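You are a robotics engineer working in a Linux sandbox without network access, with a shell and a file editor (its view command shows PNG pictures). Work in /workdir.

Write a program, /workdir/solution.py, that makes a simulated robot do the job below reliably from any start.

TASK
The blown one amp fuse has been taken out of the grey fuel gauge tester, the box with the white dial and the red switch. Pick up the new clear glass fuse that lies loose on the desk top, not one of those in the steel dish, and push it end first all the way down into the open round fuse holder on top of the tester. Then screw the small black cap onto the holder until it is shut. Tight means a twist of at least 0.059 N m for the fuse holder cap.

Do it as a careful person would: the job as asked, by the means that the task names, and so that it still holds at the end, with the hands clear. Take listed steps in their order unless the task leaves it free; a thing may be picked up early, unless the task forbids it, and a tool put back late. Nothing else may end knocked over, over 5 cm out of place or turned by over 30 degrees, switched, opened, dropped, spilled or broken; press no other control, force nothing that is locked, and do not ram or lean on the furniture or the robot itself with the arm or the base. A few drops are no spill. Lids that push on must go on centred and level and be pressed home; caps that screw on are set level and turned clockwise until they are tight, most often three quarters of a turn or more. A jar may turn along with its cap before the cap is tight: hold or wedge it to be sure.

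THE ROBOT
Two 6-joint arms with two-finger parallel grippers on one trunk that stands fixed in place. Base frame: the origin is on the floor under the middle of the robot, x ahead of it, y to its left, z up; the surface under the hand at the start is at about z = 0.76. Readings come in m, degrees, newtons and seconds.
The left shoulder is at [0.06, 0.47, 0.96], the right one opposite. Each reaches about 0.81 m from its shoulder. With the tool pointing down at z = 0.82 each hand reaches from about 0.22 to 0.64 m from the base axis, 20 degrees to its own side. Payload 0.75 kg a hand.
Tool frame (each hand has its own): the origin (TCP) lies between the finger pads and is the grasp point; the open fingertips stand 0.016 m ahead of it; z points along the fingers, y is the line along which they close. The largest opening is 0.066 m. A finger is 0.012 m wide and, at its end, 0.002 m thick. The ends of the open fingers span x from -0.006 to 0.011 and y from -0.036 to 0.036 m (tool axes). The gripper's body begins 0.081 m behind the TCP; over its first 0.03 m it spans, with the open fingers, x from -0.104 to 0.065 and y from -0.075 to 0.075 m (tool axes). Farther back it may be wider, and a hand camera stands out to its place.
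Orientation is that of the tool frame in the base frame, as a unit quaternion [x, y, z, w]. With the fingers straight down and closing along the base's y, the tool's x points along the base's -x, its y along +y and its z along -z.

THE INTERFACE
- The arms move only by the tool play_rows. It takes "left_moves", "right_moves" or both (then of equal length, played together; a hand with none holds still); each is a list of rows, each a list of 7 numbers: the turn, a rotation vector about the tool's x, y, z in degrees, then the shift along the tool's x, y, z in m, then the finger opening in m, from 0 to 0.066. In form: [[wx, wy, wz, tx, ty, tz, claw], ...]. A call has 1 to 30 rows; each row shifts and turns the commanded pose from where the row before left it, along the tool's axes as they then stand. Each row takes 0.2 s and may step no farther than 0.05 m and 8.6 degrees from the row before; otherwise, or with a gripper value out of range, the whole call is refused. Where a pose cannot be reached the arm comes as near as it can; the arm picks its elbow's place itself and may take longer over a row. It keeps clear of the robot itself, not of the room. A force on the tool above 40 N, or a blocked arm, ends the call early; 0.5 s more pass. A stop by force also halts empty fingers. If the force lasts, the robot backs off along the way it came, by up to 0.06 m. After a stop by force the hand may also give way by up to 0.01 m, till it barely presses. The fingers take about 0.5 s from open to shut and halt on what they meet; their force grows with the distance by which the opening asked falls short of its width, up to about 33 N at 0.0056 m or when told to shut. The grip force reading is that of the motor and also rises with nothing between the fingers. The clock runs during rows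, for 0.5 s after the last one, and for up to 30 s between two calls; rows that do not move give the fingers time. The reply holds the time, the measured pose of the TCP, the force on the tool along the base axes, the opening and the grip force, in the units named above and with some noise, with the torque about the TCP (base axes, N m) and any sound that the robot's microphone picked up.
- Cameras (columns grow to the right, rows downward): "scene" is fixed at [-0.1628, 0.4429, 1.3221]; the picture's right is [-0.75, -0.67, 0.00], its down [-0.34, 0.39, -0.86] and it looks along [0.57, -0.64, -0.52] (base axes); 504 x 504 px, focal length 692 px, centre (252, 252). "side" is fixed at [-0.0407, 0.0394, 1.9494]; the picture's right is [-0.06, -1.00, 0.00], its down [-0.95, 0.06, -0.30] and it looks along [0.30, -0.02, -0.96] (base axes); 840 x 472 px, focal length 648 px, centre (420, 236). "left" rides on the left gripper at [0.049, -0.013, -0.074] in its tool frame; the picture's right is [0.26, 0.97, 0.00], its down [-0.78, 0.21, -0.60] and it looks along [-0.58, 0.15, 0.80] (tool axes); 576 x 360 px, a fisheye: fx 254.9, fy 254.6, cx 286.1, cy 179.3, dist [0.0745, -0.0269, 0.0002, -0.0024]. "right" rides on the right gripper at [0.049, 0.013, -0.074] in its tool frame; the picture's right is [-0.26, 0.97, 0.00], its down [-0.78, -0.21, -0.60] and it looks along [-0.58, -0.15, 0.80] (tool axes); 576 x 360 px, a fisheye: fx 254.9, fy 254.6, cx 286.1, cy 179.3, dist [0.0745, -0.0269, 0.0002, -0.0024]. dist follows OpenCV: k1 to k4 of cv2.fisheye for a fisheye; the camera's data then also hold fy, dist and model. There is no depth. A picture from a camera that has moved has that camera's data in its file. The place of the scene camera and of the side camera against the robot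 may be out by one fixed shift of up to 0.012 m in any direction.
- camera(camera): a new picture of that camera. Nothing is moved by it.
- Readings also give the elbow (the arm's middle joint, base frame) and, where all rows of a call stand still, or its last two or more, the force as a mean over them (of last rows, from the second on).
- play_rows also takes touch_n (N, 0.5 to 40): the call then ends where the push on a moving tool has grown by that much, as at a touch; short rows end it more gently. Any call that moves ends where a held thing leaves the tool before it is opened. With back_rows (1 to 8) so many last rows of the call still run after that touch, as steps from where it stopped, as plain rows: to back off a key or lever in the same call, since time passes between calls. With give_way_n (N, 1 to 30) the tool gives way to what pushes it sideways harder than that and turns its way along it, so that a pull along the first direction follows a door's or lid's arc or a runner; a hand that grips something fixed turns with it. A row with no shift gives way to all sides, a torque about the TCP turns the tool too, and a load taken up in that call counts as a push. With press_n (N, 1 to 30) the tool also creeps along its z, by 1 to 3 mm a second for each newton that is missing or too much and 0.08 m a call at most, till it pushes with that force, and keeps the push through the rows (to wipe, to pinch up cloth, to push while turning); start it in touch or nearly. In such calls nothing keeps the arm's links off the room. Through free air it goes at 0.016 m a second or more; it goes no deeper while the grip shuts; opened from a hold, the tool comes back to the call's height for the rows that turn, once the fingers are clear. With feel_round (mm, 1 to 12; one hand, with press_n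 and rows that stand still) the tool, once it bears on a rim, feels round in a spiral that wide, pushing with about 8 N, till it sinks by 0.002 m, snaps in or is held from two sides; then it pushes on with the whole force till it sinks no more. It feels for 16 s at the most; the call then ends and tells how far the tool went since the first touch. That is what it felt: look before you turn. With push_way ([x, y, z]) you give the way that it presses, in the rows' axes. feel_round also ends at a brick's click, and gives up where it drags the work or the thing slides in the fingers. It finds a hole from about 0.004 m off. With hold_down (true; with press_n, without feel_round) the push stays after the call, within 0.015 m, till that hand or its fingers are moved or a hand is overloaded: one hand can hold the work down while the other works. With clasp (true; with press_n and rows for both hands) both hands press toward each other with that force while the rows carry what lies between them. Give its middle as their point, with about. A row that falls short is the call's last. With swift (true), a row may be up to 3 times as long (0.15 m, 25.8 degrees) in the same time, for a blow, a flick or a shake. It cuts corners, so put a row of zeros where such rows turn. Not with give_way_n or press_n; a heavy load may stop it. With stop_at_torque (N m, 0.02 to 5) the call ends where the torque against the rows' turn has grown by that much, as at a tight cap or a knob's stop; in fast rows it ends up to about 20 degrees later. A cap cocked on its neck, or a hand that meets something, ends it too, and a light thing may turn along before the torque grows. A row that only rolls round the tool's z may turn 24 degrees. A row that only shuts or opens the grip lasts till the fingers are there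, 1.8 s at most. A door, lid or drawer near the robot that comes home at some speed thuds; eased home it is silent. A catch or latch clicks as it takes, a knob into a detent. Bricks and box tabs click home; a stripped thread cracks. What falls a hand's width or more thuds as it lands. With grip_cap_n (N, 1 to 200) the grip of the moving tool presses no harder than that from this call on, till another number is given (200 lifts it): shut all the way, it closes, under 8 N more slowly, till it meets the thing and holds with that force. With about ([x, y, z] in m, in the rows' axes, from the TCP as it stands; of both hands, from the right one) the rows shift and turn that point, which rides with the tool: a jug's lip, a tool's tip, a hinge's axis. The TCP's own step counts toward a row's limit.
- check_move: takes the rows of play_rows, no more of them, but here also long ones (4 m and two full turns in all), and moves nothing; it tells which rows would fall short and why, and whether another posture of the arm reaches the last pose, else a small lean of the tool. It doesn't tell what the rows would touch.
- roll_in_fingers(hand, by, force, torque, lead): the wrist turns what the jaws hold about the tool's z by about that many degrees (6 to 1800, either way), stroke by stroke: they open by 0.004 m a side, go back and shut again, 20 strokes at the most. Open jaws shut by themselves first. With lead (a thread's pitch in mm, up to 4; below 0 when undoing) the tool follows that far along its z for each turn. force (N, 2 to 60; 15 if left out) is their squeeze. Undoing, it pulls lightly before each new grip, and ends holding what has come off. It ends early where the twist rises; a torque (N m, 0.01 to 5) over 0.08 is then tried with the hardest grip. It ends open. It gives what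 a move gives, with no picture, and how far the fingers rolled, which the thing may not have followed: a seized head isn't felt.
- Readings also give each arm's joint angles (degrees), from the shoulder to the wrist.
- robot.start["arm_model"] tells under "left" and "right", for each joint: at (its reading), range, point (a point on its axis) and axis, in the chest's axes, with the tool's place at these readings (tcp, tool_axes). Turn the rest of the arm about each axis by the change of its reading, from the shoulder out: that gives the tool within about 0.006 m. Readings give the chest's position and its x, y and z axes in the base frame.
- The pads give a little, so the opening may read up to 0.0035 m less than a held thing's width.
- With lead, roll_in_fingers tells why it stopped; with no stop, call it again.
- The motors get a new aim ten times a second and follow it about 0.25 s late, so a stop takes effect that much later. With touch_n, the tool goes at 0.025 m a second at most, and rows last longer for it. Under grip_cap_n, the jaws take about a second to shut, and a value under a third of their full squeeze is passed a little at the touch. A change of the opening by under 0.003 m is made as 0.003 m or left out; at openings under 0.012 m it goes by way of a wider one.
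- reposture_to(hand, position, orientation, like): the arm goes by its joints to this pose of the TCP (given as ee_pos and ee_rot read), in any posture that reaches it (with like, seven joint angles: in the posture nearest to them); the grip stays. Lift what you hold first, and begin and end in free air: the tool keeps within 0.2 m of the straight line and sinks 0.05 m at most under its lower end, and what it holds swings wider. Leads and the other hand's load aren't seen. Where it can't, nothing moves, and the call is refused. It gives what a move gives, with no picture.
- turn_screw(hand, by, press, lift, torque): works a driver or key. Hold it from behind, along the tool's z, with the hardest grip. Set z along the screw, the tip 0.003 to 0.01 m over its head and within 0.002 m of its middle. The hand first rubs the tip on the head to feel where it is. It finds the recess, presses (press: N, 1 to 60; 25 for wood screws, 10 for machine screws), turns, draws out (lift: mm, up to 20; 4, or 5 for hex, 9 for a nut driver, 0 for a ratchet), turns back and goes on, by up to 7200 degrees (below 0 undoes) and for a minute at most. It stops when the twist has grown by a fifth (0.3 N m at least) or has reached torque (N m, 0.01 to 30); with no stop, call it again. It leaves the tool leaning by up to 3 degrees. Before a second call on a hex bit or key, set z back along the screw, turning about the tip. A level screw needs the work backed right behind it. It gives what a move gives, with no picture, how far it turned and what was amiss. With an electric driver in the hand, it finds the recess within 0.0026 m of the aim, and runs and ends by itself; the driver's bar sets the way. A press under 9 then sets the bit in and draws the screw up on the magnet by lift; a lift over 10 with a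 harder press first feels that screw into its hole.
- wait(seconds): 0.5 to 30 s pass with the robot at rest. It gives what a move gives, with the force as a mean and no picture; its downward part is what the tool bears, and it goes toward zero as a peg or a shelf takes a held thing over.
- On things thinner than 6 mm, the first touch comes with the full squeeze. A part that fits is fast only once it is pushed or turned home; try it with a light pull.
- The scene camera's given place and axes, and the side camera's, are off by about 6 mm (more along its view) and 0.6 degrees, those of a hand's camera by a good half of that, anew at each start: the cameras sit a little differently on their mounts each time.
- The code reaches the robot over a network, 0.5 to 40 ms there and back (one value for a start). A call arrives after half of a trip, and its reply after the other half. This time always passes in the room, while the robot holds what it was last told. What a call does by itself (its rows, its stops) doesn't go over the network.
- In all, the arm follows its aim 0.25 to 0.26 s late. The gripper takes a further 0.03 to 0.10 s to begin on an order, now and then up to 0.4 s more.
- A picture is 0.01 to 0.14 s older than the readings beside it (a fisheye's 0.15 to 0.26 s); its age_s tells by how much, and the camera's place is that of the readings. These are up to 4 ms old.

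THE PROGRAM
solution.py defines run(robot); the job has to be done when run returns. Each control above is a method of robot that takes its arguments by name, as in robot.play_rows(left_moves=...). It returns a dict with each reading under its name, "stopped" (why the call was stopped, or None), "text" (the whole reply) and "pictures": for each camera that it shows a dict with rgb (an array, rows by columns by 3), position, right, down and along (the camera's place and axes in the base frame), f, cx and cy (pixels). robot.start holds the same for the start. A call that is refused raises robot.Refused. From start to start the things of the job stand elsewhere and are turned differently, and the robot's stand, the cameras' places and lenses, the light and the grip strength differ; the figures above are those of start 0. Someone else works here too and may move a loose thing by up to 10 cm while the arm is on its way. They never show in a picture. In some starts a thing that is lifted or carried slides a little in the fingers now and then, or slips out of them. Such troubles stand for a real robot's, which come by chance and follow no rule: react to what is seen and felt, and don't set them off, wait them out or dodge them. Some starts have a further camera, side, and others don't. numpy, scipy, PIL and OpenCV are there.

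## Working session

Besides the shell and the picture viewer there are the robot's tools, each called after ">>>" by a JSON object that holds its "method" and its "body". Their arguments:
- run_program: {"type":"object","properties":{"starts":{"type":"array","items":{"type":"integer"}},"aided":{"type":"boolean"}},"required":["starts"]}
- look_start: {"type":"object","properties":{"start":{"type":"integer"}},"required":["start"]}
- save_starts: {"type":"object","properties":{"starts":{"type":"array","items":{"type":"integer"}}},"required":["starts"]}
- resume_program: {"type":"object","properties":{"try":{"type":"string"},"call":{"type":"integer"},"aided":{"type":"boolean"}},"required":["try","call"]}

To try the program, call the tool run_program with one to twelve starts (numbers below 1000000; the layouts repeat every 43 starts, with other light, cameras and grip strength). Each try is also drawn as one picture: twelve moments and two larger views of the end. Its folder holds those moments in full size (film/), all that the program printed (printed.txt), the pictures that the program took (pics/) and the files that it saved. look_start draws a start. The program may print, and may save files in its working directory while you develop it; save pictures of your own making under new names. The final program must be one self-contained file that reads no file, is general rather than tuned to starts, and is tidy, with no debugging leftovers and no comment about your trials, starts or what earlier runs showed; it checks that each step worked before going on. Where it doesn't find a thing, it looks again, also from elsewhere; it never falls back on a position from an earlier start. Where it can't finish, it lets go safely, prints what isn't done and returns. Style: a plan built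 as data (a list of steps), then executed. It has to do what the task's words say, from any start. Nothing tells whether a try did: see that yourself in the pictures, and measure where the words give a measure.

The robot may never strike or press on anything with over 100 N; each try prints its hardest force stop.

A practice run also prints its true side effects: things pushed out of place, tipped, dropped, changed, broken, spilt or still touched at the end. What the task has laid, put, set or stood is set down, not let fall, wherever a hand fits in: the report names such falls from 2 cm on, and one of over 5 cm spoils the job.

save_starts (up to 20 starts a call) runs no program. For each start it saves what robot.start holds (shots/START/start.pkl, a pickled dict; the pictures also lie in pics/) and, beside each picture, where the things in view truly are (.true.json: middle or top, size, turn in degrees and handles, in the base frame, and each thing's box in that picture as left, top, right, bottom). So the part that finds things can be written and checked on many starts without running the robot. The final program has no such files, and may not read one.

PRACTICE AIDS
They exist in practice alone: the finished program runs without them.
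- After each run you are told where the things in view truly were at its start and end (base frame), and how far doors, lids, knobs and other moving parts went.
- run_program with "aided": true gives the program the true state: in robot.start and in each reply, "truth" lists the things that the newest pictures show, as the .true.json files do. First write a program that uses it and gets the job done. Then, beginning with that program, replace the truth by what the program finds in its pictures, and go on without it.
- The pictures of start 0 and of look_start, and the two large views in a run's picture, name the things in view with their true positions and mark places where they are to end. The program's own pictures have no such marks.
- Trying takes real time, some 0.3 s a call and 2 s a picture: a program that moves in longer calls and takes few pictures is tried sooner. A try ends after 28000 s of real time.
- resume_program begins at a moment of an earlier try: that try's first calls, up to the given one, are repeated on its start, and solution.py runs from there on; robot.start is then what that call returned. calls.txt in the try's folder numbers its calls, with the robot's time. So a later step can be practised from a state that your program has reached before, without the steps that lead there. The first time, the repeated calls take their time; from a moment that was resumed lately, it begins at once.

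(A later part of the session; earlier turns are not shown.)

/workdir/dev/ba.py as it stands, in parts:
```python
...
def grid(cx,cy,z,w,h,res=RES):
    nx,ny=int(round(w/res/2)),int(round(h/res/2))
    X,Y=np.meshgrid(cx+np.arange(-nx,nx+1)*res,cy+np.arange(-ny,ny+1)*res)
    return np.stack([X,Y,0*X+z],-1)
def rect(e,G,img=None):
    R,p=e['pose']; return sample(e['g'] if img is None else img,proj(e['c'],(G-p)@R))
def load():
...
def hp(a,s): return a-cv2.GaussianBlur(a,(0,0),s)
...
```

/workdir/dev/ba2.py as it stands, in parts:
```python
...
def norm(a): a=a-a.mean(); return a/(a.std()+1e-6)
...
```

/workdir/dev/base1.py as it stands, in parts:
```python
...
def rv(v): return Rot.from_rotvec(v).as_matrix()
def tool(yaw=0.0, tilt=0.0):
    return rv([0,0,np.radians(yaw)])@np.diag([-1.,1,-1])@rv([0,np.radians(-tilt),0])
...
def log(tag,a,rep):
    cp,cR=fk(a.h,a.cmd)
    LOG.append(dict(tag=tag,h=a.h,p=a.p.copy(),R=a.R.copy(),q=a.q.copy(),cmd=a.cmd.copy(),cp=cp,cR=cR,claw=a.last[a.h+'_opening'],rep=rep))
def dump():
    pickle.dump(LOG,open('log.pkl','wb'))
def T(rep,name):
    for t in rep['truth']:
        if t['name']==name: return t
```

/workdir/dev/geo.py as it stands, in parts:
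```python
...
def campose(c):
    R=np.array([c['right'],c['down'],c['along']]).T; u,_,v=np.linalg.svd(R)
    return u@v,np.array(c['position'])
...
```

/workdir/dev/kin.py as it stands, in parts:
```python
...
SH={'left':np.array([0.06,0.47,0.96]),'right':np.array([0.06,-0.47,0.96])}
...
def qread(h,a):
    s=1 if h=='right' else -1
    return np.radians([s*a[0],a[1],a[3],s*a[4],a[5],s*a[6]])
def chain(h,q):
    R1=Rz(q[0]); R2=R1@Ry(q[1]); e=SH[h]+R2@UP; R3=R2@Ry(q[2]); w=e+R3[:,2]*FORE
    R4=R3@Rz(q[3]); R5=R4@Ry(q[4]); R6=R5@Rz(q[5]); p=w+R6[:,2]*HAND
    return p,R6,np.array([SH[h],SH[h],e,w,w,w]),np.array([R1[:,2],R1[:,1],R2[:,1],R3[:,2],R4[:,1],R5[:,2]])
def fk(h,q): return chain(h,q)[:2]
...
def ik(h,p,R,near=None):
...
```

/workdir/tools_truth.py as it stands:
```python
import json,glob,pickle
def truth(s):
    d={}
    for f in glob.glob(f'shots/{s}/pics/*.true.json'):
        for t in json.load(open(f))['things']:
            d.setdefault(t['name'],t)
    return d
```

View /workdir/view/a.png

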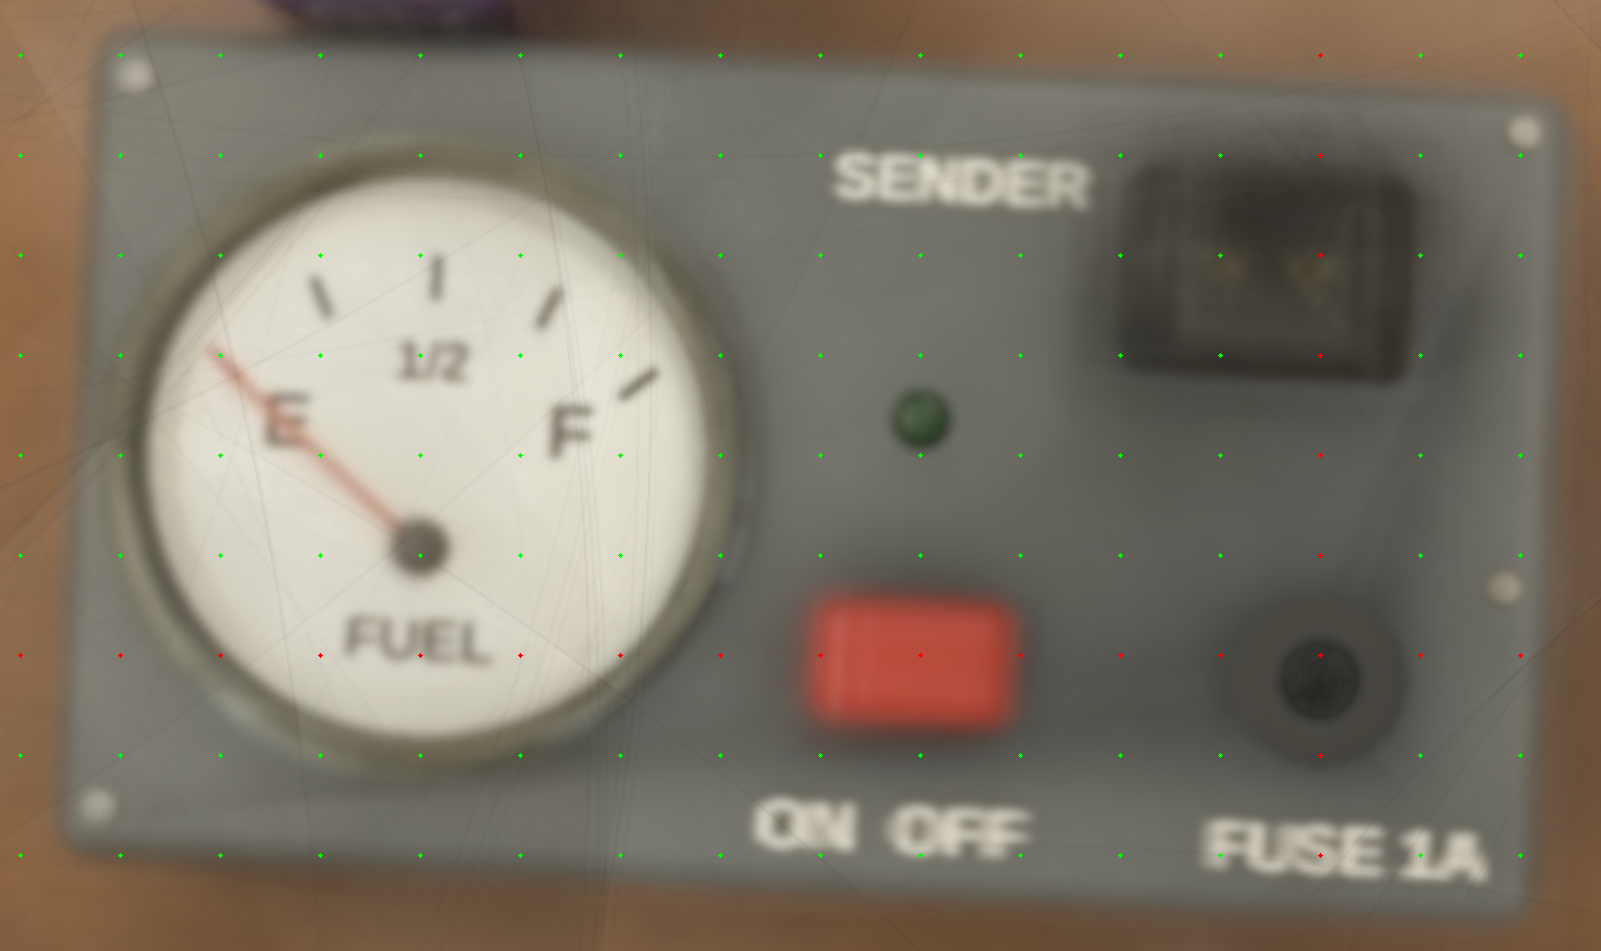

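```bash
cd /workdir; cat > dev/t3.py <<'E'
from ba import *
from kin import *
E,N,P,S,TP=pickle.load(open('dev/E2.pkl','rb'))
A=rv([0,0,np.radians(2.4)]); sc=0.9945; o=np.array([0,-0.0024,0])
for e in E: e['pose']=(A@e['pose'][0],sc*A@(e['pose'][1]-o))
for e in E:
    if np.size(e['q'])==7:
        a=qread(e['h'],e['q']); e['q']=a; e['cmd']=ik(e['h'],e['cp'],e['cR'],a)
pickle.dump(E,open('dev/E3.pkl','wb'))
def mount(h):
    s=1 if h=='right' else -1
    R=np.array([[-0.2542*s,0.9671,0],[-0.7757,-0.204*s,-0.597],[-0.5774,-0.1517*s,0.8022]]).T; u,_,v=np.linalg.svd(R)
    return u@v,np.array([0.049,0.0132*s,-0.0735])
def grav(h,q):
    p,R,o,a=chain(h,q); pts=[((o[1]+o[2])/2,0.8,1),((o[2]+o[3])/2,0.8,2),(p-0.12*R[:,2]-0.015*R[:,0],0.7,5)]
    return np.array([sum(a[j]@np.cross(c-o[j],[0,0,-9.8*m]) for c,m,k in pts if j<=k) for j in range(6)])
for run in sorted({e['run'] for e in E}):
  for h in SH:
    X=[e for e in E if e['run']==run and e['h']==h and e['n']>=8]
    if len(X)<5: continue
    Rm,pm=mount(h)
    for e in X:
        Rc,pc=campose(e['c']); R=Rc@Rm.T; q=ik(h,pc-R@pm,R,e['q']); e['qq']=q; e['tau']=grav(h,q)
    for mode in range(4):
        def f(x,raw=False):
            out=[]
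            for e in X:
                q=e['qq']+x[:6]+(x[15:21]*e['tau'] if mode in(2,3) else 0)+(x[21:27]*np.tanh((e['cmd']-e['q'])/0.002) if mode==3 else 0)
                if mode==0: q=e['qq']
                p,R=fk(h,q); Rc=R@rv(x[6:9])@Rm; pc=p+R@(pm+x[9:12]); Rt,t=e['T']; Rt=Rt@rv([0,0,x[12]]); t=t+[x[13],x[14],0]
                Rw,pw=Rt@e['pose'][0],Rt@e['pose'][1]+t
                hole=Rc@Rw.T@(t+Rt@[-0.04,0.015,0]-pw)+pc-(t+Rt@[-0.04,0.015,0])
                out.append(np.r_[hole*1e3,Rot.from_matrix(Rw@Rc.T).as_rotvec(degrees=True)])
            out=np.array(out)
            if raw: return out
            return np.r_[(out/[0.3,0.3,0.3,0.3,0.3,0.2]).ravel(),x/np.r_[[0.05]*6,[0.01]*3,[0.004]*3,0.006,0.0004,0.0004,[0.02]*6,[0.01]*6]*(1 if mode else 1e4)]
        x=least_squares(f,np.zeros(27),loss='soft_l1').x; r=f(x,True)
        print(run,h,len(X),mode,'mean',np.round(r.mean(0),1) if mode==0 else '','sd',np.round(r.std(0),2))
        if mode==3: print('   off',np.round(np.degrees(x[:6]),2),'mrot',np.round(np.degrees(x[6:9]),2),'mpos',np.round(x[9:12]*1e3,1),'comp',np.round(np.degrees(x[15:21]),2),'back',np.round(np.degrees(x[21:27]),2))
E
time python3 dev/t3.py
```

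```text
005_start0 right 12 0 mean [-3.   0.7  0.3 -1.6 -2.3  1.2] sd [2.23 1.95 1.04 0.43 0.17 0.73]
005_start0 right 12 1 mean  sd [0.68 1.   1.04 0.35 0.24 0.63]
005_start0 right 12 2 mean  sd [0.69 0.9  0.87 0.29 0.26 0.61]
005_start0 right 12 3 mean  sd [0.57 0.43 0.92 0.25 0.26 0.32]
   off [ 0.58  2.22 -2.24 -2.17  0.51 -0.03] mrot [ 0.38 -0.59 -0.02] mpos [-1.1  0.9 -5.8] comp [ 0.   -0.13  0.41  0.23 -0.32 -0.04] back [-0.09 -0.03 -0.06 -0.16 -0.28 -0.64]
006_start11 left 22 0 mean [ 2.  18.  -1.4 -2.8 -2.6  2.8] sd [2.6  3.25 2.72 1.09 0.52 0.96]
006_start11 left 22 1 mean  sd [0.19 0.17 0.23 0.13 0.19 0.09]
006_start11 left 22 2 mean  sd [0.16 0.2  0.21 0.16 0.22 0.08]
006_start11 left 22 3 mean  sd [0.17 0.19 0.2  0.15 0.21 0.08]
   off [-2.13 -0.05 -0.92  1.12 -3.48 -3.61] mrot [-0.36 -0.31 -0.06] mpos [-1.1 -1.4  0.9] comp [ 0.    0.02  0.17  0.65  0.32 -0.01] back [ 0.    0.    0.   -0.02  0.02 -0.01]
006_start11 right 21 0 mean [ 2.6  1.  -1.7  1.3  2.   0.1] sd [2.73 1.66 2.89 0.52 0.45 0.43]
006_start11 right 21 1 mean  sd [0.2  0.32 0.53 0.22 0.15 0.03]
006_start11 right 21 2 mean  sd [0.2  0.3  0.53 0.21 0.15 0.04]
006_start11 right 21 3 mean  sd [0.18 0.29 0.53 0.21 0.15 0.04]
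   off [-1.02 -0.55  0.04  2.46 -0.05 -1.1 ] mrot [ 0.19 -0.3  -0.01] mpos [ 3.1 -1.1  1.5] comp [0.   0.01 0.14 0.09 0.25 0.03] back [-0.   -0.01  0.    0.1   0.01 -0.04]
006_start2 left 20 0 mean [-0.7  2.5  3.2  1.5 -2.   0.7] sd [3.72 3.02 2.45 0.63 0.85 0.58]
006_start2 left 20 1 mean  sd [0.15 0.13 0.22 0.26 0.22 0.08]
006_start2 left 20 2 mean  sd [0.15 0.14 0.21 0.25 0.2  0.08]
006_start2 left 20 3 mean  sd [0.11 0.15 0.19 0.25 0.19 0.07]
   off [-1.37  0.64 -0.71  2.7  -0.03 -2.2 ] mrot [ 0.13  0.12 -0.11] mpos [0.8 1.9 0.2] comp [-0.    0.02 -0.08 -0.5   0.04 -0.03] back [-0.01  0.   -0.02 -0.03 -0.01  0.03]
006_start2 right 21 0 mean [ 0.5 -5.8  0.   0.3 -1.8  0.7] sd [2.93 2.92 1.29 0.23 0.39 0.63]
006_start2 right 21 1 mean  sd [0.16 0.13 0.2  0.26 0.17 0.05]
006_start2 right 21 2 mean  sd [0.16 0.13 0.18 0.25 0.16 0.05]
006_start2 right 21 3 mean  sd [0.15 0.11 0.19 0.25 0.16 0.05]
   off [ 0.89  0.26 -0.15 -1.6  -1.31  0.53] mrot [-0.1   0.11  0.04] mpos [-0.6 -1.5 -0.9] comp [-0.   -0.02  0.09 -0.22 -0.21  0.  ] back [-0.01 -0.01 -0.01 -0.01  0.01 -0.  ]
006_start7 left 22 0 mean [ 3.6  4.3  2.1 -2.3  0.8 -1.1] sd [5.05 4.23 1.99 0.7  0.74 0.51]
006_start7 left 22 1 mean  sd [0.38 0.5  0.26 0.34 0.22 0.07]
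006_start7 left 22 2 mean  sd [0.38 0.5  0.24 0.35 0.23 0.07]
006_start7 left 22 3 mean  sd [0.36 0.51 0.23 0.35 0.23 0.06]
   off [ 0.41 -0.63  0.04 -2.19 -1.33  2.07] mrot [ 0.14 -0.41  0.04] mpos [-4.6  2.8  2.5] comp [-0.    0.06  0.02  0.31  0.16  0.01] back [ 0.   -0.01 -0.01 -0.02  0.   -0.02]
real	0m18.460s
user	0m18.345s
sys	0m0.291s
```

```bash
cd /workdir; cat > dev/t4.py <<'E'
from ba import *
from scipy.optimize import minimize
E=pickle.load(open('dev/E3.pkl','rb'))
G=grid(-0.052,0.018,0,0.16,0.095,0.0001); acc=0;ws=0
for e in E:
    if e['n']<7: continue
    R,p=e['pose']; im=rect(e,G,e['c']['rgb']).astype(np.float32); d=np.linalg.norm(G-p,axis=-1); w=((p[2]/d**2)**6*(im.sum(-1)>25))[...,None]; acc=acc+im*w; ws=ws+w
M=(acc/ws).astype(np.float32)
GLYPHS = {"F": "00 06 46,03 33", "E": "40 00 06 46,03 43", "L": "06 00 40", "U": "06 01 10 30 41 46", "S": "01 10 30 41 42 04 05 16 36 45", "N": "00 06 40 46", "O": "01 05 16 36 45 41 30 10 01", "D": "00 06 26 44 42 20 00", "R": "00 06 36 45 44 33 03,23 40", "A": "00 26 40,12 32", "1": "05 26 20,00 40", "2": "05 16 36 45 44 00 40", "/": "00 46"}
def draw(word,x):
    im=np.zeros(M.shape[:2],np.uint8); y0,y1=x[:2]
    for i,ch in enumerate(word):
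        a,b=x[2+2*i:4+2*i]
        for st in GLYPHS[ch].split(','):
            p=np.array([[a+(b-a)*int(t[0])/4,y0+(y1-y0)*int(t[1])/6] for t in st.split()])
            cv2.polylines(im,[np.round((p-G[0,0,:2]*1e3)*10*16).astype(np.int32)],False,255,8,cv2.LINE_AA,4)
    return im
ADV=dict(F=611,U=722,S=667,E=667,A=722,O=778,N=722,D=722,R=722,L=611); ADV.update({'1':556,'2':556,'/':278,' ':278})
tot=np.zeros(M.shape[:2],np.uint8)
for text,xa,xb,ya,yb,sg in [('FUSE 1A',-10.8,17.6,-18.8,-14.6,1),('ON  OFF',-56,-28.3,-18.8,-14.6,1),('SENDER',-50.8,-24.8,45.7,49.9,1),('FUEL',-97.5,-82.5,-2,1.6,-1),('1/2',-93.8,-86.2,26,29.5,-1),('F',-78.5,-73.2,19,23.5,-1),('E',-106.8,-101.2,19,23.5,-1)]:
    e=np.cumsum([0]+[ADV[c] for c in text]); e=xa+(xb-xa)*e/e[-1]; ins=0.2*(yb-ya)
    x=np.r_[ya,yb,np.ravel([(e[i]+ins,e[i+1]-ins) for i,c in enumerate(text) if c!=' '])]; word=text.replace(' ','')
    sl=(slice(int((ya-2.2+29.5)*10),int((yb+2.2+29.5)*10)),slice(int((xa-1+132)*10),int((xb+1+132)*10)))
    tg=norm=M[sl][...,1]*sg; tg=hp(tg,25); tg=(tg-tg.mean())/tg.std(); x0=x.copy()
    def f(x):
        a=hp(cv2.GaussianBlur(draw(word,x)[sl].astype(np.float32),(0,0),4.5),25); a=(a-a.mean())/a.std(); return -(a*tg).mean()+0.003*((x-x0)**2).sum()
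    r=minimize(f,x,method='Powell',options=dict(xtol=1e-2,ftol=1e-4)); print(word,round(r.fun,3),np.round(r.x,1).tolist()); tot|=draw(word,r.x)
im=np.ascontiguousarray((255*(np.clip(M,0,255)/255)**0.75).astype(np.uint8)); im[cv2.erode(tot,np.ones((7,7),np.uint8))>128]=(0,0,255)
im=np.ascontiguousarray(im[::-1,:,::-1])
for x in range(-130,30,10):
    for y in range(-20,70,10): cv2.circle(im,(int((x+52)*10+800),int(475-(y-18)*10)),2,(0,255,0) if x*y else (0,0,255),-1)
cv2.circle(im,(1320,655),43,(0,255,255),1); cv2.circle(im,(1320,655),90,(0,255,255),1)
cv2.imwrite('view/a.png',im)
E
time python3 dev/t4.py
```

```text
FUSE1A -0.952 [-18.8, -15.0, -9.7, -7.0, -5.8, -2.7, -1.4, 2.0, 3.4, 6.3, 9.4, 12.1, 13.0, 16.6]
ONOFF -0.931 [-18.5, -14.8, -54.8, -51.1, -49.7, -46.5, -41.1, -37.5, -36.1, -32.6, -32.0, -29.0]
SENDER -0.964 [46.3, 49.8, -49.7, -46.8, -45.5, -42.7, -41.4, -38.7, -37.2, -34.0, -32.7, -29.9, -28.6, -25.7]
FUEL -0.975 [-1.4, 1.8, -96.5, -94.3, -93.1, -90.4, -89.0, -86.7, -85.0, -83.1]
1/2 -0.984 [26.5, 29.5, -92.6, -90.8, -89.8, -89.3, -88.3, -86.5]
F -0.973 [19.0, 23.6, -76.9, -73.7]
E -0.884 [19.4, 23.5, -105.4, -102.1]
real	0m19.266s
user	0m18.968s
sys	0m1.947s
```

View /workdir/view/a.png

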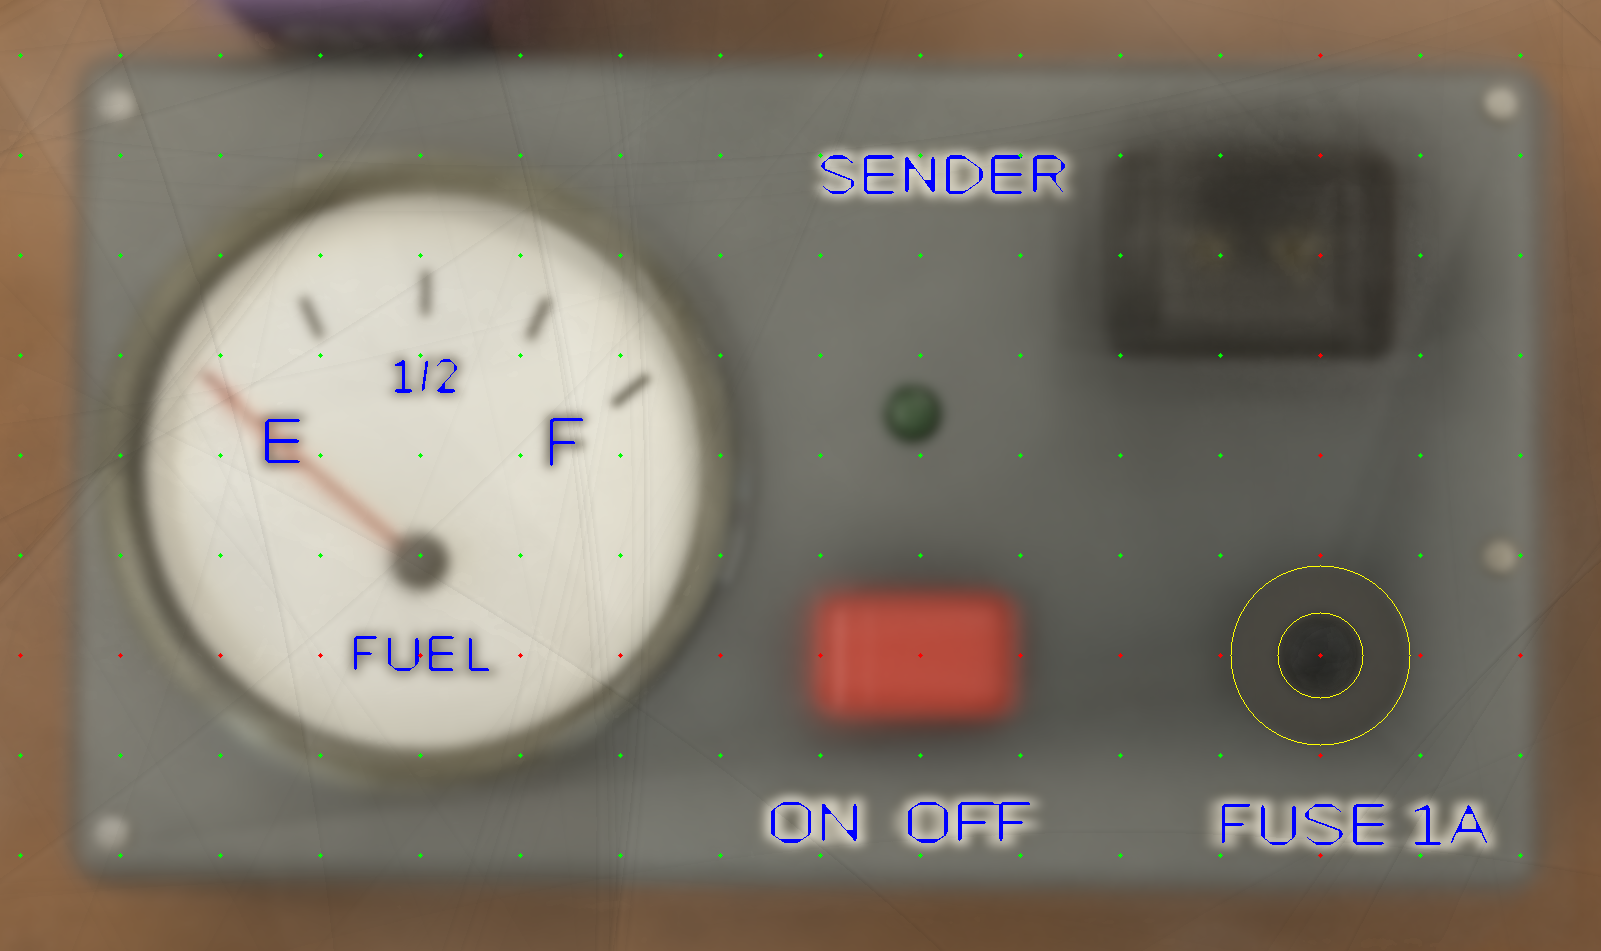

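```bash
cd /workdir; python3 -c "
import pickle,numpy as np,sys
sys.path.insert(0,'dev')
from geo import *
from kin import *
for h in SH:
  A=[]
  for s in range(30):
    st=pickle.load(open(f'shots/{s}/start.pkl','rb')); m=st['arm_model'][h]; Rc,pc=campose(st['pictures'][h]); q=qread(h,m['at']); p,R=fk(h,q)
    A.append(np.r_[R.T@(pc-p)*1e3,Rot.from_matrix(R.T@Rc).as_rotvec(degrees=True),(p-st[h+'_ee_pos'])*1e3,np.array(m['point'][1])*1e3,st['pictures'][h]['cx'],st['pictures'][h]['dist'][0]])
  print(h,np.mean(A,0),'\n',np.std(A,0))
"
mkdir -p parts; cat > parts/10_geometry.py <<'E'
"""Puts the new fuse into the fuel gauge tester and screws the holder's cap on.

Each arm first calibrates itself on the tester's printed panel, because the motor readings are degrees off.
Fuse and cap are then measured with the hand cameras, and are passed from arm to arm by way of the desk
where one arm cannot reach both them and the holder. Lengths are in metres, angles in radians.
"""
from itertools import product

import cv2
import numpy as np
from scipy.optimize import minimize
from scipy.spatial.transform import Rotation

MM = 0.001
DEG = np.pi / 180
UP = np.array([0.0, 0.0, 1.0])
HANDS = ("left", "right")

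DESK_Z = 0.76
PANEL_Z = DESK_Z + 0.05
FUSE_LENGTH, FUSE_RADIUS, FUSE_END = 32 * MM, 3.2 * MM, 6 * MM
CAP_HEIGHT, CAP_RADIUS = 20 * MM, 8.5 * MM


class Setback(Exception):
    """A step did not work out, but may be tried again."""


class Failure(Exception):
    """The job cannot be finished."""


# ---------------------------------------------------------------- geometry

def turn(vector):
    return cv2.Rodrigues(np.asarray(vector, float))[0]


def turn_between(start, end):
    """Rotation vector, in base axes, that takes one orientation to another."""
    return Rotation.from_matrix(end @ start.T).as_rotvec()


def about_y(angle):
    c, s = np.cos(angle), np.sin(angle)
    return np.array([[c, 0, s], [0, 1, 0], [-s, 0, c]])


def about_z(angle):
    c, s = np.cos(angle), np.sin(angle)
    return np.array([[c, -s, 0], [s, c, 0], [0, 0, 1]])


def heading(yaw):
    return np.array([np.cos(yaw), np.sin(yaw), 0.0])


def bearing(vector):
    return np.arctan2(vector[1], vector[0])


def wrapped(angle):
    return (angle + np.pi) % (2 * np.pi) - np.pi


def flat(vector):
    return np.hypot(vector[..., 0], vector[..., 1])


def at_height(point, z):
    return np.array([point[0], point[1], z])


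def tool_axes(yaw, lean=0.0):
    """Fingers down, the camera looking toward yaw; a positive lean points the fingers that way too."""
    return about_z(yaw) @ about_y(np.pi - lean)


def level_grid(centre, half_x, half_y, step):
    """Points of a level rectangle, as rows (along y) by columns (along x)."""
    nx, ny = round(half_x / step), round(half_y / step)
    x, y = np.meshgrid(np.arange(-nx, nx + 1) * step, np.arange(-ny, ny + 1) * step)
    return np.stack([x, y, np.zeros_like(x)], -1) + centre


def fit(residuals, start, rounds=6):
    """Gauss-Newton on weighted residuals; returns the parameters and their covariance."""
    x = np.array(start, float)
    for _ in range(rounds):
        r = residuals(x)
        slopes = np.array([(residuals(x + 1e-6 * e) - r) / 1e-6 for e in np.eye(len(x))])
        covariance = np.linalg.inv(slopes @ slopes.T)
        change = covariance @ slopes @ r
        x -= change
        if np.abs(change).max() < 2e-5:
            break
    return x, covariance


def softened(errors):
    """Damps the rows of an error table that lie far out."""
    return errors / (1 + (errors ** 2).sum(-1, keepdims=True) / 4) ** 0.35


# ---------------------------------------------------------------- the arms' kinematics

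class Kinematics:
    """Waist, shoulder, elbow and a three-joint wrist, with the angles of the left arm mirrored."""

    UPPER_ARM = np.array([0.06, 0.0, 0.3])
    FOREARM, HAND = 0.3, 0.1998
    USED = [0, 1, 3, 4, 5, 6]

    def __init__(self, hand, start):
        model = start["arm_model"][hand]
        self.sense = np.array([1, 1, 1, 1, 1, 1] if hand == "right" else [-1, 1, 1, -1, 1, -1])
        self.shoulder = np.array(start["chest position"]).round(3) + model["point"][1]
        self.limits = np.sort(np.array(model["range"])[self.USED] * self.sense[:, None]) * DEG

    def from_reading(self, angles):
        return np.array(angles)[self.USED] * self.sense * DEG

    def to_reading(self, joints):
        return np.insert(joints * self.sense / DEG, 2, 0.0).tolist()

    def links(self, q):
        """Elbow, wrist, and the axes of the forearm and of the tool."""
        upper = about_z(q[0]) @ about_y(q[1])
        fore = upper @ about_y(q[2])
        elbow = self.shoulder + upper @ self.UPPER_ARM
        return elbow, elbow + fore[:, 2] * self.FOREARM, fore, fore @ about_z(q[3]) @ about_y(q[4]) @ about_z(q[5])

    def pose(self, q):
        _, wrist, _, axes = self.links(q)
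        return wrist + axes[:, 2] * self.HAND, axes

    def levers(self, q):
        """Lever arms of the hand's weight about elbow, forearm and wrist, which the links sag with."""
        elbow, wrist, fore, axes = self.links(q)
        weight = wrist + 0.08 * axes[:, 2] - 0.015 * axes[:, 0]
        pitch = fore @ heading(q[3] + np.pi / 2)
        return np.array([(weight - point) @ [axis[1], -axis[0], 0]
                         for point, axis in ((elbow, fore[:, 1]), (wrist, fore[:, 2]), (wrist, pitch))])

    def joints(self, position, axes, near=None):
        """The posture with the elbow up for a pose of the tool, or None beyond the arm's reach."""
        wrist = position - axes[:, 2] * self.HAND - self.shoulder
        upper, crank = np.linalg.norm(self.UPPER_ARM), np.arctan2(self.UPPER_ARM[0], self.UPPER_ARM[2])
        cosine = (wrist @ wrist - upper ** 2 - self.FOREARM ** 2) / (2 * upper * self.FOREARM)
        if abs(cosine) > 1:
            return None
        bend, waist = np.arccos(cosine), bearing(wrist)
        lift = np.arctan2(flat(wrist), wrist[2]) - np.arctan2(self.FOREARM * np.sin(bend), upper + self.FOREARM * cosine)
        m = (about_z(waist) @ about_y(lift + bend)).T @ axes
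        postures = [np.array([waist, lift - crank, bend + crank, np.arctan2(s * m[1, 2], s * m[0, 2]),
                              s * np.arccos(np.clip(m[2, 2], -1, 1)), np.arctan2(s * m[2, 1], -s * m[2, 0])])
                    for s in (1, -1)]
        return postures[0] if near is None else min(postures, key=lambda q: np.abs(q - near).sum())


E
cat > parts/20_views.py <<'E'
# ---------------------------------------------------------------- pictures

FINGER = np.array([[6, 0, 16], [-6, 0, 16], [6, 2, 16], [-6, 2, 16], [14, 17, -22], [-14, 17, -22],
                   [17, 33, -42], [-17, 33, -42], [20, 0, -66], [-20, 0, -66], [20, 36, -66], [-20, 36, -66]]) * MM


class View:
    """A picture and where it was taken from."""

    def __init__(self, picture):
        self.rgb = np.asarray(picture["rgb"], np.float32)
        self.focal = np.array([picture["f"], picture.get("fy", picture["f"])])
        self.centre = np.array([picture["cx"], picture["cy"]])
        self.fisheye = np.array(picture["dist"]) if picture.get("model") == "fisheye" else None
        self.position = np.array(picture["position"], float)
        self.axes = Rotation.from_matrix(np.array([picture[k] for k in ("right", "down", "along")]).T).as_matrix()
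        self.clear = np.ones(self.rgb.shape[:2], np.uint8)
        self.arm = self.joints = None
        if self.fisheye is not None:
            rows, columns = np.indices(self.clear.shape)
            self.clear[np.hypot(columns - self.centre[0], rows - self.centre[1]) > 1.08 * self.focal[0]] = 0

    def project(self, local):
        """Pixels of points that are given in the camera's own axes."""
        if self.fisheye is None:
            return self.centre + self.focal * local[..., :2] / np.maximum(local[..., 2:], 1e-6)
        radius = flat(local)[..., None] + 1e-12
        angle = np.minimum(np.arctan2(radius, local[..., 2:]), 1.5)
        bent = angle * np.polyval(np.r_[self.fisheye[::-1], 1], angle ** 2)
        return self.centre + self.focal * local[..., :2] * bent / radius

    def pixels(self, points):
        return self.project((points - self.position) @ self.axes)

    def sample(self, points, image=None):
        """Colours at a grid of points in the room, and which of them the picture shows."""
        where = np.clip(self.pixels(points), -9, 9999).astype(np.float32)
        colours = cv2.remap(self.rgb if image is None else image, where, None, cv2.INTER_LINEAR,
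                            borderMode=cv2.BORDER_REPLICATE)
        return colours, cv2.remap(self.clear, where, None, cv2.INTER_NEAREST) > 0

    def outline(self, points):
        """The convex outline of a body in the picture."""
        return cv2.convexHull(np.clip(self.pixels(points), -3000, 3000).astype(np.float32))[:, 0]

    def hide(self, points, margin=4):
        """Marks the part of the picture that a convex body covers."""
        outline = self.outline(points).round().astype(np.int32)
        cv2.fillConvexPoly(self.clear, outline, 0)
        cv2.polylines(self.clear, [outline], True, 0, 2 * margin)


def blurred(image, sigma):
    return cv2.GaussianBlur(image, (0, 0), sigma)


def summit(scores):
    """Height of a score map's peak and its offset (x, y) from the middle, between the cells."""
    y, x = np.unravel_index(np.argmax(scores), scores.shape)
    if not (0 < y < scores.shape[0] - 1 and 0 < x < scores.shape[1] - 1):
        return -1.0, np.zeros(2)
    m = scores[y - 1:y + 2, x - 1:x + 2].astype(float)
    mixed = (m[2, 2] + m[0, 0] - m[2, 0] - m[0, 2]) / 4
    bend = -np.array([[m[1, 2] + m[1, 0] - 2 * m[1, 1], mixed], [mixed, m[2, 1] + m[0, 1] - 2 * m[1, 1]]])
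    shift = np.linalg.lstsq(bend, [(m[1, 2] - m[1, 0]) / 2, (m[2, 1] - m[0, 1]) / 2], rcond=None)[0]
    return m[1, 1], np.array([x, y]) - (np.array(scores.shape[::-1]) - 1) / 2 + np.clip(shift, -1, 1)


E
cat > parts/30_panel.py <<'E'
# ---------------------------------------------------------------- the tester

class Panel:
    """A drawing of the tester's top. Its table is in mm from the fuse holder, with x away from the dial."""

    STEP = 0.25 * MM
    MIDDLE = np.array([-51.0, 18.0, 0.0]) * MM
    GLYPHS = {"F": "00 06 46,03 33", "E": "40 00 06 46,03 43", "L": "06 00 40", "U": "06 01 10 30 41 46",
              "S": "01 10 30 41 42 04 05 16 36 45", "N": "00 06 40 46", "O": "01 05 16 36 45 41 30 10 01",
              "D": "00 06 26 44 42 20 00", "R": "00 06 36 45 44 33 03,23 40", "A": "00 26 40,12 32",
              "1": "05 26 20,00 40", "2": "05 16 36 45 44 00 40", "/": "00 46"}
    # text, grey, bottom and top, left and right of each letter
    LABELS = [("FUSE1A", 215, (-18.8, -15.0), (-9.7, -7.0, -5.8, -2.7, -1.4, 2.0, 3.4, 6.3, 9.4, 12.1, 13.0, 16.6)),
              ("ONOFF", 215, (-18.5, -14.8), (-54.8, -51.1, -49.7, -46.5, -41.1, -37.5, -36.1, -32.6, -32.0, -29.0)),
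              ("SENDER", 215, (46.3, 49.8),
               (-49.7, -46.8, -45.5, -42.7, -41.4, -38.7, -37.2, -34.0, -32.7, -29.9, -28.6, -25.7)),
              ("FUEL", 70, (-1.4, 1.8), (-96.5, -94.3, -93.1, -90.4, -89.0, -86.7, -85.0, -83.1)),
              ("1/2", 70, (26.5, 29.5), (-92.6, -90.8, -89.8, -89.3, -88.3, -86.5)),
              ("F", 50, (19.0, 23.6), (-76.9, -73.7)),
              ("E", 50, (19.2, 23.6), (-105.4, -102.1))]
    DISCS = [((-89.6, 18.8), 31, 60), ((-89.6, 18.8), 28, 210), ((-90, 9.3), 2.9, 50), ((-40.8, 24.2), 3, 35),
             ((0, 0), 9, 50), ((0, 0), 4.2, 20)]
    TICKS = [(-89.5, 34.2, -89.4, 38.1), (-78.8, 32.0, -77.3, 35.4), (-70.4, 25.1, -67.4, 27.6),
             (-100.0, 32.0, -101.5, 35.5)]
    # x, y, z, half width and half height of the marks that are tracked
    MARKS = np.array([(-6.5, -17, 0, 5.5, 4.5), (2.5, -17, 0, 5, 4.5), (13, -17, 0, 5.5, 4.5), (-50.5, -16.5, 0, 6.5, 4.5),
                      (-35, -16.5, 0, 8, 4.5), (-45.5, 48, 0, 7, 4.5), (-32, 48, 0, 7, 4.5), (-90, 0, 0.2, 9, 4),
                      (-89.5, 28, 0.2, 5.5, 4), (-75.5, 21.5, 0.2, 4, 4.5), (-89.5, 36, 0.2, 3, 4),
                      (-78, 33.5, 0.2, 3.5, 4), (-100.75, 33.5, 0.2, 3.5, 4), (-90, 9.25, 2, 4.5, 4.5)]) * MM

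    def __init__(self):
        self.corner = level_grid(self.MIDDLE, 0.095, 0.095, self.STEP)[0, 0, :2]
        self.image = np.full((761, 761, 3), (135, 80, 40), np.uint8)
        cv2.rectangle(self.image, *self.cells((-124.5, -23), (22.5, 59.5)), (85, 85, 80), -1, cv2.LINE_AA, 4)
        cv2.rectangle(self.image, *self.cells((-21.5, 29.5), (7.5, 50)), (25, 25, 25), -1, cv2.LINE_AA, 4)
        cv2.rectangle(self.image, *self.cells((-50.7, -6.4), (-30.5, 6.2)), (170, 40, 30), -1, cv2.LINE_AA, 4)
        for middle, radius, grey in self.DISCS:
            cv2.circle(self.image, *self.cells(middle), round(16 * radius * MM / self.STEP), (grey,) * 3, -1, cv2.LINE_AA, 4)
        for tick in self.TICKS:
            self.stroke([tick[:2], tick[2:]], 50)
        for text, grey, (bottom, top), edges in self.LABELS:
            for letter, left, right in zip(text, edges[::2], edges[1::2]):
                for line in self.GLYPHS[letter].split(","):
                    self.stroke([(left + (right - left) * int(x) / 4, bottom + (top - bottom) * int(y) / 6)
                                 for x, y in line.split()], grey)
        self.image = self.image.astype(np.float32)
        soft = blurred(self.image[..., 1], 2.0)
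        self.patches = [self.sample(level_grid(m[:3], m[3], m[4], self.STEP), soft) for m in self.MARKS]

    def cells(self, *points):
        return [tuple(int(v) for v in np.round(16 * (np.array(p) * MM - self.corner) / self.STEP)) for p in points]

    def stroke(self, points, grey):
        cv2.polylines(self.image, [np.array(self.cells(*points), np.int32)], False, (grey,) * 3, 2, cv2.LINE_AA, 4)

    def sample(self, points, image):
        return cv2.remap(image, ((points[..., :2] - self.corner) / self.STEP).astype(np.float32), None,
                         cv2.INTER_LINEAR, borderMode=cv2.BORDER_REPLICATE)

    @staticmethod
    def pattern(colours, shown, step):
        """Local contrast of brightness and of redness, which hardly depends on the light."""
        logs = np.log(colours + 15)
        both = np.dstack([logs[..., 1], 1.5 * (logs[..., 0] - logs[..., 1])])
        weight = shown[..., None].astype(np.float32)
        around = blurred(both * weight, 0.008 / step) / (blurred(weight, 0.008 / step)[..., None] + 1e-3)
        return np.clip(both - around, -0.5, 0.5) * weight

    def search(self, view, middle, reach, yaws, step):
        """The best match of the whole panel with its middle near a point: score, holder's place and yaw."""
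        colours, shown = view.sample(level_grid(at_height(middle, PANEL_Z), reach + 0.086, reach + 0.086, step / 2))
        colours, shown = blurred(colours, 0.8)[::2, ::2], shown[::2, ::2]
        seen, drawing = self.pattern(colours, shown, step), blurred(self.image, 0.5 * step / self.STEP)
        energy, offsets, best = (seen ** 2).sum(-1), level_grid(0, 0.086, 0.086, step), (0.0, None, None)
        for yaw in yaws:
            local = offsets @ about_z(yaw)
            inside = ((np.abs(local[..., 0]) < 0.075) & (np.abs(local[..., 1]) < 0.042)).astype(np.float32)
            wanted = self.pattern(self.sample(local + self.MIDDLE, drawing), inside > 0, step)
            power = (wanted ** 2).sum()
            score, offset = summit(cv2.matchTemplate(seen, wanted, cv2.TM_CCORR)
                                   / np.sqrt(power * (cv2.matchTemplate(energy, inside, cv2.TM_CCORR) + 0.1 * power)))
            if score > best[0]:
                best = score, at_height(middle, PANEL_Z) + np.r_[offset * step, 0] - about_z(yaw) @ self.MIDDLE, yaw
        return best

    def match(self, view, holder, axes, slack):
        """The marks that are found within slack of where they should be: their panel points and pixels."""
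        green, points, pixels = np.ascontiguousarray(view.rgb[..., 1]), [], []
        for mark, patch in zip(self.MARKS, self.patches):
            window, shown = view.sample(level_grid(mark[:3], mark[3] + slack, mark[4] + slack, self.STEP) @ axes.T + holder, green)
            score, offset = summit(cv2.matchTemplate(window, patch, cv2.TM_CCOEFF_NORMED))
            x, y = np.round(offset + slack / self.STEP).astype(int)
            if score > 0.68 and shown[y:y + patch.shape[0], x:x + patch.shape[1]].all():
                points.append(mark[:3])
                pixels.append(view.pixels(axes @ (mark[:3] + np.r_[offset * self.STEP, 0]) + holder))
        return np.reshape(points, (-1, 3)), np.reshape(pixels, (-1, 2))

    def follow(self, view, holder, yaw, doubt):
        """Locks onto the marks from a rough guess. Returns the holder's place, the panel's axes, points and pixels."""
        spread = np.r_[[doubt] * 3, [4 * doubt] * 3]

        def placed(x):
            axes = turn(x[3:]) @ about_z(yaw)
            return holder + x[:3] + (about_z(yaw) - axes) @ self.MIDDLE, axes

        def errors(x):
            place, axes = placed(x)
            return view.pixels(points @ axes.T + place) - pixels

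        x = np.zeros(6)
        for slack, noise in ((4 * MM, 1.0), (2 * MM, 0.4), (1 * MM, 0.2)):
            points, pixels = self.match(view, *placed(x), slack)
            x = fit(lambda x: np.r_[softened(errors(x) / noise).ravel(), x / spread], x)[0]
        good = flat(errors(x)) < 0.7
        return *placed(x), points[good], pixels[good]


E
cat > dev/t5.py <<'E'
import pickle,time,glob
exec(''.join(open(f).read() for f in sorted(glob.glob('parts/[123]0*.py'))))
np.set_printoptions(precision=2,suppress=True,linewidth=160)
P=Panel(); cv2.imwrite('view/a.png',P.image[::-1,:,::-1].astype(np.uint8))
import sys; sys.path.insert(0,'.')
from tools_truth import truth
t0=time.time()
for s in range(30):
    st=pickle.load(open(f'shots/{s}/start.pkl','rb')); t=truth(s)['tester fuse holder']; out=[]
    for cam in ['scene','side','left','right']:
        v=View(st['pictures'][cam]); sc,h,y=P.search(v,np.array([0.4,0,0]),0.5,np.arange(0,360,8)*DEG,0.003)
        out.append('%s %.2f %4.0f %4.0f'%(cam,sc,flat(h-t['top'])*1e3,wrapped(y-t['yaw']*DEG)/DEG))
    print(s,' | '.join(out))
print(time.time()-t0)
E
python3 dev/t5.py
```

```text
left [ 48.7752 -12.5916 -74.612  -31.2059 -24.0196  72.3833   0.2022  -0.2763  -0.1915  60.     470.       0.     286.1      0.0745] 
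 [0.3602 0.4124 0.1593 0.0506 0.0561 0.0524 0.1194 0.1438 0.108  0.     0.     0.     0.     0.    ]
right [  48.8911   12.6002  -73.417   -25.7311  -33.4317  100.8355    0.2137    0.3927   -0.1712   60.     -470.        0.      286.1       0.0745] 
 [0.5772 0.5745 0.131  0.049  0.0659 0.0557 0.1228 0.1163 0.0878 0.     0.     0.     0.     0.    ]
0 scene 0.50    7   -2 | side 0.48   10   -2 | left 0.46    4    6 | right 0.41   20   -2
1 scene 0.47   11    4 | side 0.49    5   -4 | left 0.29   15    4 | right 0.45   14   -4
2 scene 0.41    7   -4 | side 0.41    8   -4 | left 0.42   11   -4 | right 0.59    6   -4
3 scene 0.45    7   -5 | side 0.55    8    3 | left 0.39   11    3 | right 0.45   15    3
4 scene 0.44    8   -3 | side 0.36    3   -3 | left 0.38   18    5 | right 0.53   15   -3
5 scene 0.43    5    2 | side 0.53    3    2 | left 0.45   18   -6 | right 0.36   13   -6
6 scene 0.50    2    0 | side 0.44    9    0 | left 0.48   29    0 | right 0.58   14    0
7 scene 0.56   23    2 | side 0.57    7    2 | left 0.40   19    2 | right 0.35   29   -6
8 scene 0.47   10   -1 | side 0.51   12   -1 | left 0.43    8   -1 | right 0.48   19    7
9 scene 0.50   16    2 | side 0.51    5    2 | left 0.53    8    2 | right 0.59    7    2
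10 scene 0.55    5    0 | side 0.58    8    0 | left 0.45   17    8 | right 0.30   15    0
11 scene 0.47   11   -4 | side 0.56    3    4 | left 0.54   25   -4 | right 0.46   18   -4
12 scene 0.45    9   -5 | side 0.49    5    3 | left 0.44   22   -5 | right 0.50    9    3
13 scene 0.49   16    4 | side 0.49    9   -4 | left 0.54   20   -4 | right 0.42   13   -4
14 scene 0.51    4   -3 | side 0.49    8   -3 | left 0.63    6   -3 | right 0.36   18   -3
15 scene 0.46    2    0 | side 0.52    9    0 | left 0.34   26    0 | right 0.52   11    0
16 scene 0.44    6    1 | side 0.60   10    1 | left 0.25  562   73 | right 0.29   54   -7
17 scene 0.54    5   -1 | side 0.54    6   -1 | left 0.43    8   -1 | right 0.61   22   -1
18 scene 0.55    9    1 | side 0.59    9    1 | left 0.48    9    1 | right 0.61   22    1
19 scene 0.44   12    4 | side 0.54   18   -4 | left 0.27   11    4 | right 0.52   18    4
20 scene 0.58   10   -1 | side 0.57    5   -1 | left 0.52    8   -1 | right 0.29  482  -17
21 scene 0.54   10    0 | side 0.59    4    0 | left 0.45   13    0 | right 0.56   14    0
22 scene 0.41    5   -3 | side 0.55    1   -3 | left 0.56   17   -3 | right 0.39   22    5
23 scene 0.48   22    4 | side 0.51    2   -4 | left 0.41   13    4 | right 0.36   26   -4
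24 scene 0.54   10    1 | side 0.62    9    1 | left 0.46   12    1 | right 0.46    5    1
25 scene 0.43    7   -3 | side 0.49   15   -3 | left 0.52   33   -3 | right 0.55   10   -3
26 scene 0.40   24    3 | side 0.50   10    3 | left 0.25  469  179 | right 0.26  541  -13
27 scene 0.53    9    1 | side 0.56    6    1 | left 0.41   21    9 | right 0.60    6    1
28 scene 0.45    7   -1 | side 0.45    2   -1 | left 0.39   20   -1 | right 0.39   11   -1
29 scene 0.45    9   -4 | side 0.57   11    4 | left 0.29  543 -100 | right 0.51   24   -4
75.2757499217987
```

```bash
cd /workdir; cat > dev/t6.py <<'E'
import pickle,time,glob,sys
exec(''.join(open(f).read() for f in sorted(glob.glob('parts/[123]0*.py'))))
np.set_printoptions(precision=2,suppress=True,linewidth=160)
S=[pickle.load(open(f'shots/{s}/start.pkl','rb')) for s in range(30)]
for s in S: s['pictures']=None
def f(x):
    o=[]
    for st in S:
        for h in HANDS:
            k=Kinematics(h,st); k.UPPER_ARM=np.array([x[0],0,x[1]]); k.FOREARM=x[2]; k.HAND=x[3]; m=st['arm_model'][h]
            q=k.from_reading(m['at']); e,w,_,_=k.links(q); o+=[k.pose(q)[0]-st[h+'_ee_pos'],e-m['point'][3]-[0,0,0.96],w-m['point'][5]-[0,0,0.96]]
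    return np.ravel(o)
x=fit(f,[0.06,0.3,0.3,0.2])[0]; print(x*1e3,f(x).std()*1e3)
E=pickle.load(open('dev/E3.pkl','rb'))
for run in sorted({e['run'] for e in E}):
  for h in HANDS:
    A=[]
    for e in E:
        if e['run']==run and e['h']==h:
            v=View(e['c']); A.append(np.r_[e['R'].T@(v.position-e['p'])*1e3,Rotation.from_matrix(e['R'].T@v.axes).as_rotvec(degrees=True)])
    if A: print(run,h,np.mean(A,0),np.std(A,0))
P=Panel(); D={}; out=[]; t0=time.time()
for e in E:
    v=View(e['c']); Rt,t=e['T']; yaw=bearing(Rt[:,0])
    sc,h,y=P.search(v,t+Rt@P.MIDDLE,0.04,yaw+np.arange(-8,9,2)*DEG,0.0015)
    h,A,pts,px=P.follow(v,h,y,0.01)
    pc=A.T@(v.position-h); Rc=A.T@v.axes; R,p=e['pose']
    out.append([sc,len(pts),e['n'],*((Rc@R.T@(-p)+pc)*1e3),*(turn_between(R,Rc)/DEG)])
    if e['n']>=8:
        v.axes,v.position=R,p
        for a,b in zip(*P.match(v,np.zeros(3),np.eye(3),0.001)):
            J=np.array([(v.pixels(a+d*1e-4)-v.pixels(a))/1e-4 for d in np.eye(3)]).T; D.setdefault(tuple(a),[]).append((J,b-v.pixels(a)))
out=np.array(out); print(time.time()-t0); print(np.percentile(out,[0,5,25,50,75,95,100],axis=0))
for k,v in D.items():
    J=np.vstack([a for a,b in v]); r=np.concatenate([b for a,b in v]); x=np.linalg.lstsq(J,r,rcond=None)[0]; print(np.array(k)*1e3,len(v),x*1e3,(r-J@x).std().round(2))
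E
python3 dev/t6.py
```

```text
[ 59.54 300.   300.02 199.73] 0.07250499985582105
005_start0 right [ 48.83  13.28 -73.43 -25.74 -33.33 100.7 ] [0.39 0.29 0.2  0.06 0.07 0.07]
006_start11 left [ 48.36 -12.81 -74.49 -31.17 -23.98  72.46] [0.41 0.32 0.21 0.04 0.05 0.05]
006_start11 right [ 48.6   12.99 -73.21 -25.67 -33.35 100.81] [0.55 0.51 0.16 0.05 0.07 0.05]
006_start2 left [ 48.83 -12.63 -74.42 -31.16 -24.05  72.51] [0.45 0.35 0.24 0.09 0.07 0.05]
006_start2 right [ 48.2   13.01 -73.45 -25.66 -33.34 100.87] [0.56 0.62 0.32 0.09 0.1  0.06]
006_start7 left [ 48.58 -12.93 -74.52 -31.17 -24.    72.45] [0.51 0.32 0.2  0.09 0.07 0.06]
10.833754777908325
[[ 0.22  2.    4.   -3.09 -0.42 -0.5  -4.72 -5.3  -0.29]
 [ 0.31  4.15  8.   -0.16 -0.11 -0.33 -0.49 -0.56 -0.1 ]
 [ 0.44  7.   10.   -0.05 -0.03 -0.11 -0.16 -0.1  -0.04]
 [ 0.49 11.   13.   -0.03 -0.   -0.01  0.    0.02 -0.01]
 [ 0.54 13.   15.    0.    0.03  0.08  0.25  0.13  0.04]
 [ 0.62 14.   16.    0.07  0.11  0.5   1.69  0.34  0.56]
 [ 0.67 14.   17.   10.04  2.12  2.97  2.37  3.02  3.09]]
[ -6.5 -17.    0. ] 111 [ 0.02  0.03 -0.02] 0.09
[  2.5 -17.    0. ] 107 [ 0.02 -0.01 -0.07] 0.11
[ 13. -17.   0.] 105 [ 0.03 -0.01 -0.  ] 0.1
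[-50.5 -16.5   0. ] 112 [ 0.02  0.   -0.  ] 0.11
[-35.  -16.5   0. ] 117 [-0.02 -0.17  0.01] 0.12
[-45.5  48.    0. ] 98 [ 0.04  0.07 -0.04] 0.08
[-32.  48.   0.] 87 [-0.04 -0.03  0.14] 0.13
[-90.    0.    0.2] 77 [ 0.08 -0.01 -0.  ] 0.11
[-89.5  28.    0.2] 80 [ 0.06 -0.03 -0.08] 0.11
[-75.5  21.5   0.2] 89 [ 0.01 -0.05 -0.07] 0.08
[-89.5  36.    0.2] 79 [ 0.02  0.09 -0.09] 0.2
[-78.   33.5   0.2] 85 [-0.11 -0.01 -0.15] 0.2
[-100.75   33.5     0.2 ] 74 [-0.04  0.07  0.05] 0.17
[-90.     9.25   2.  ] 88 [ 0.43  0.19 -0.01] 0.18
```

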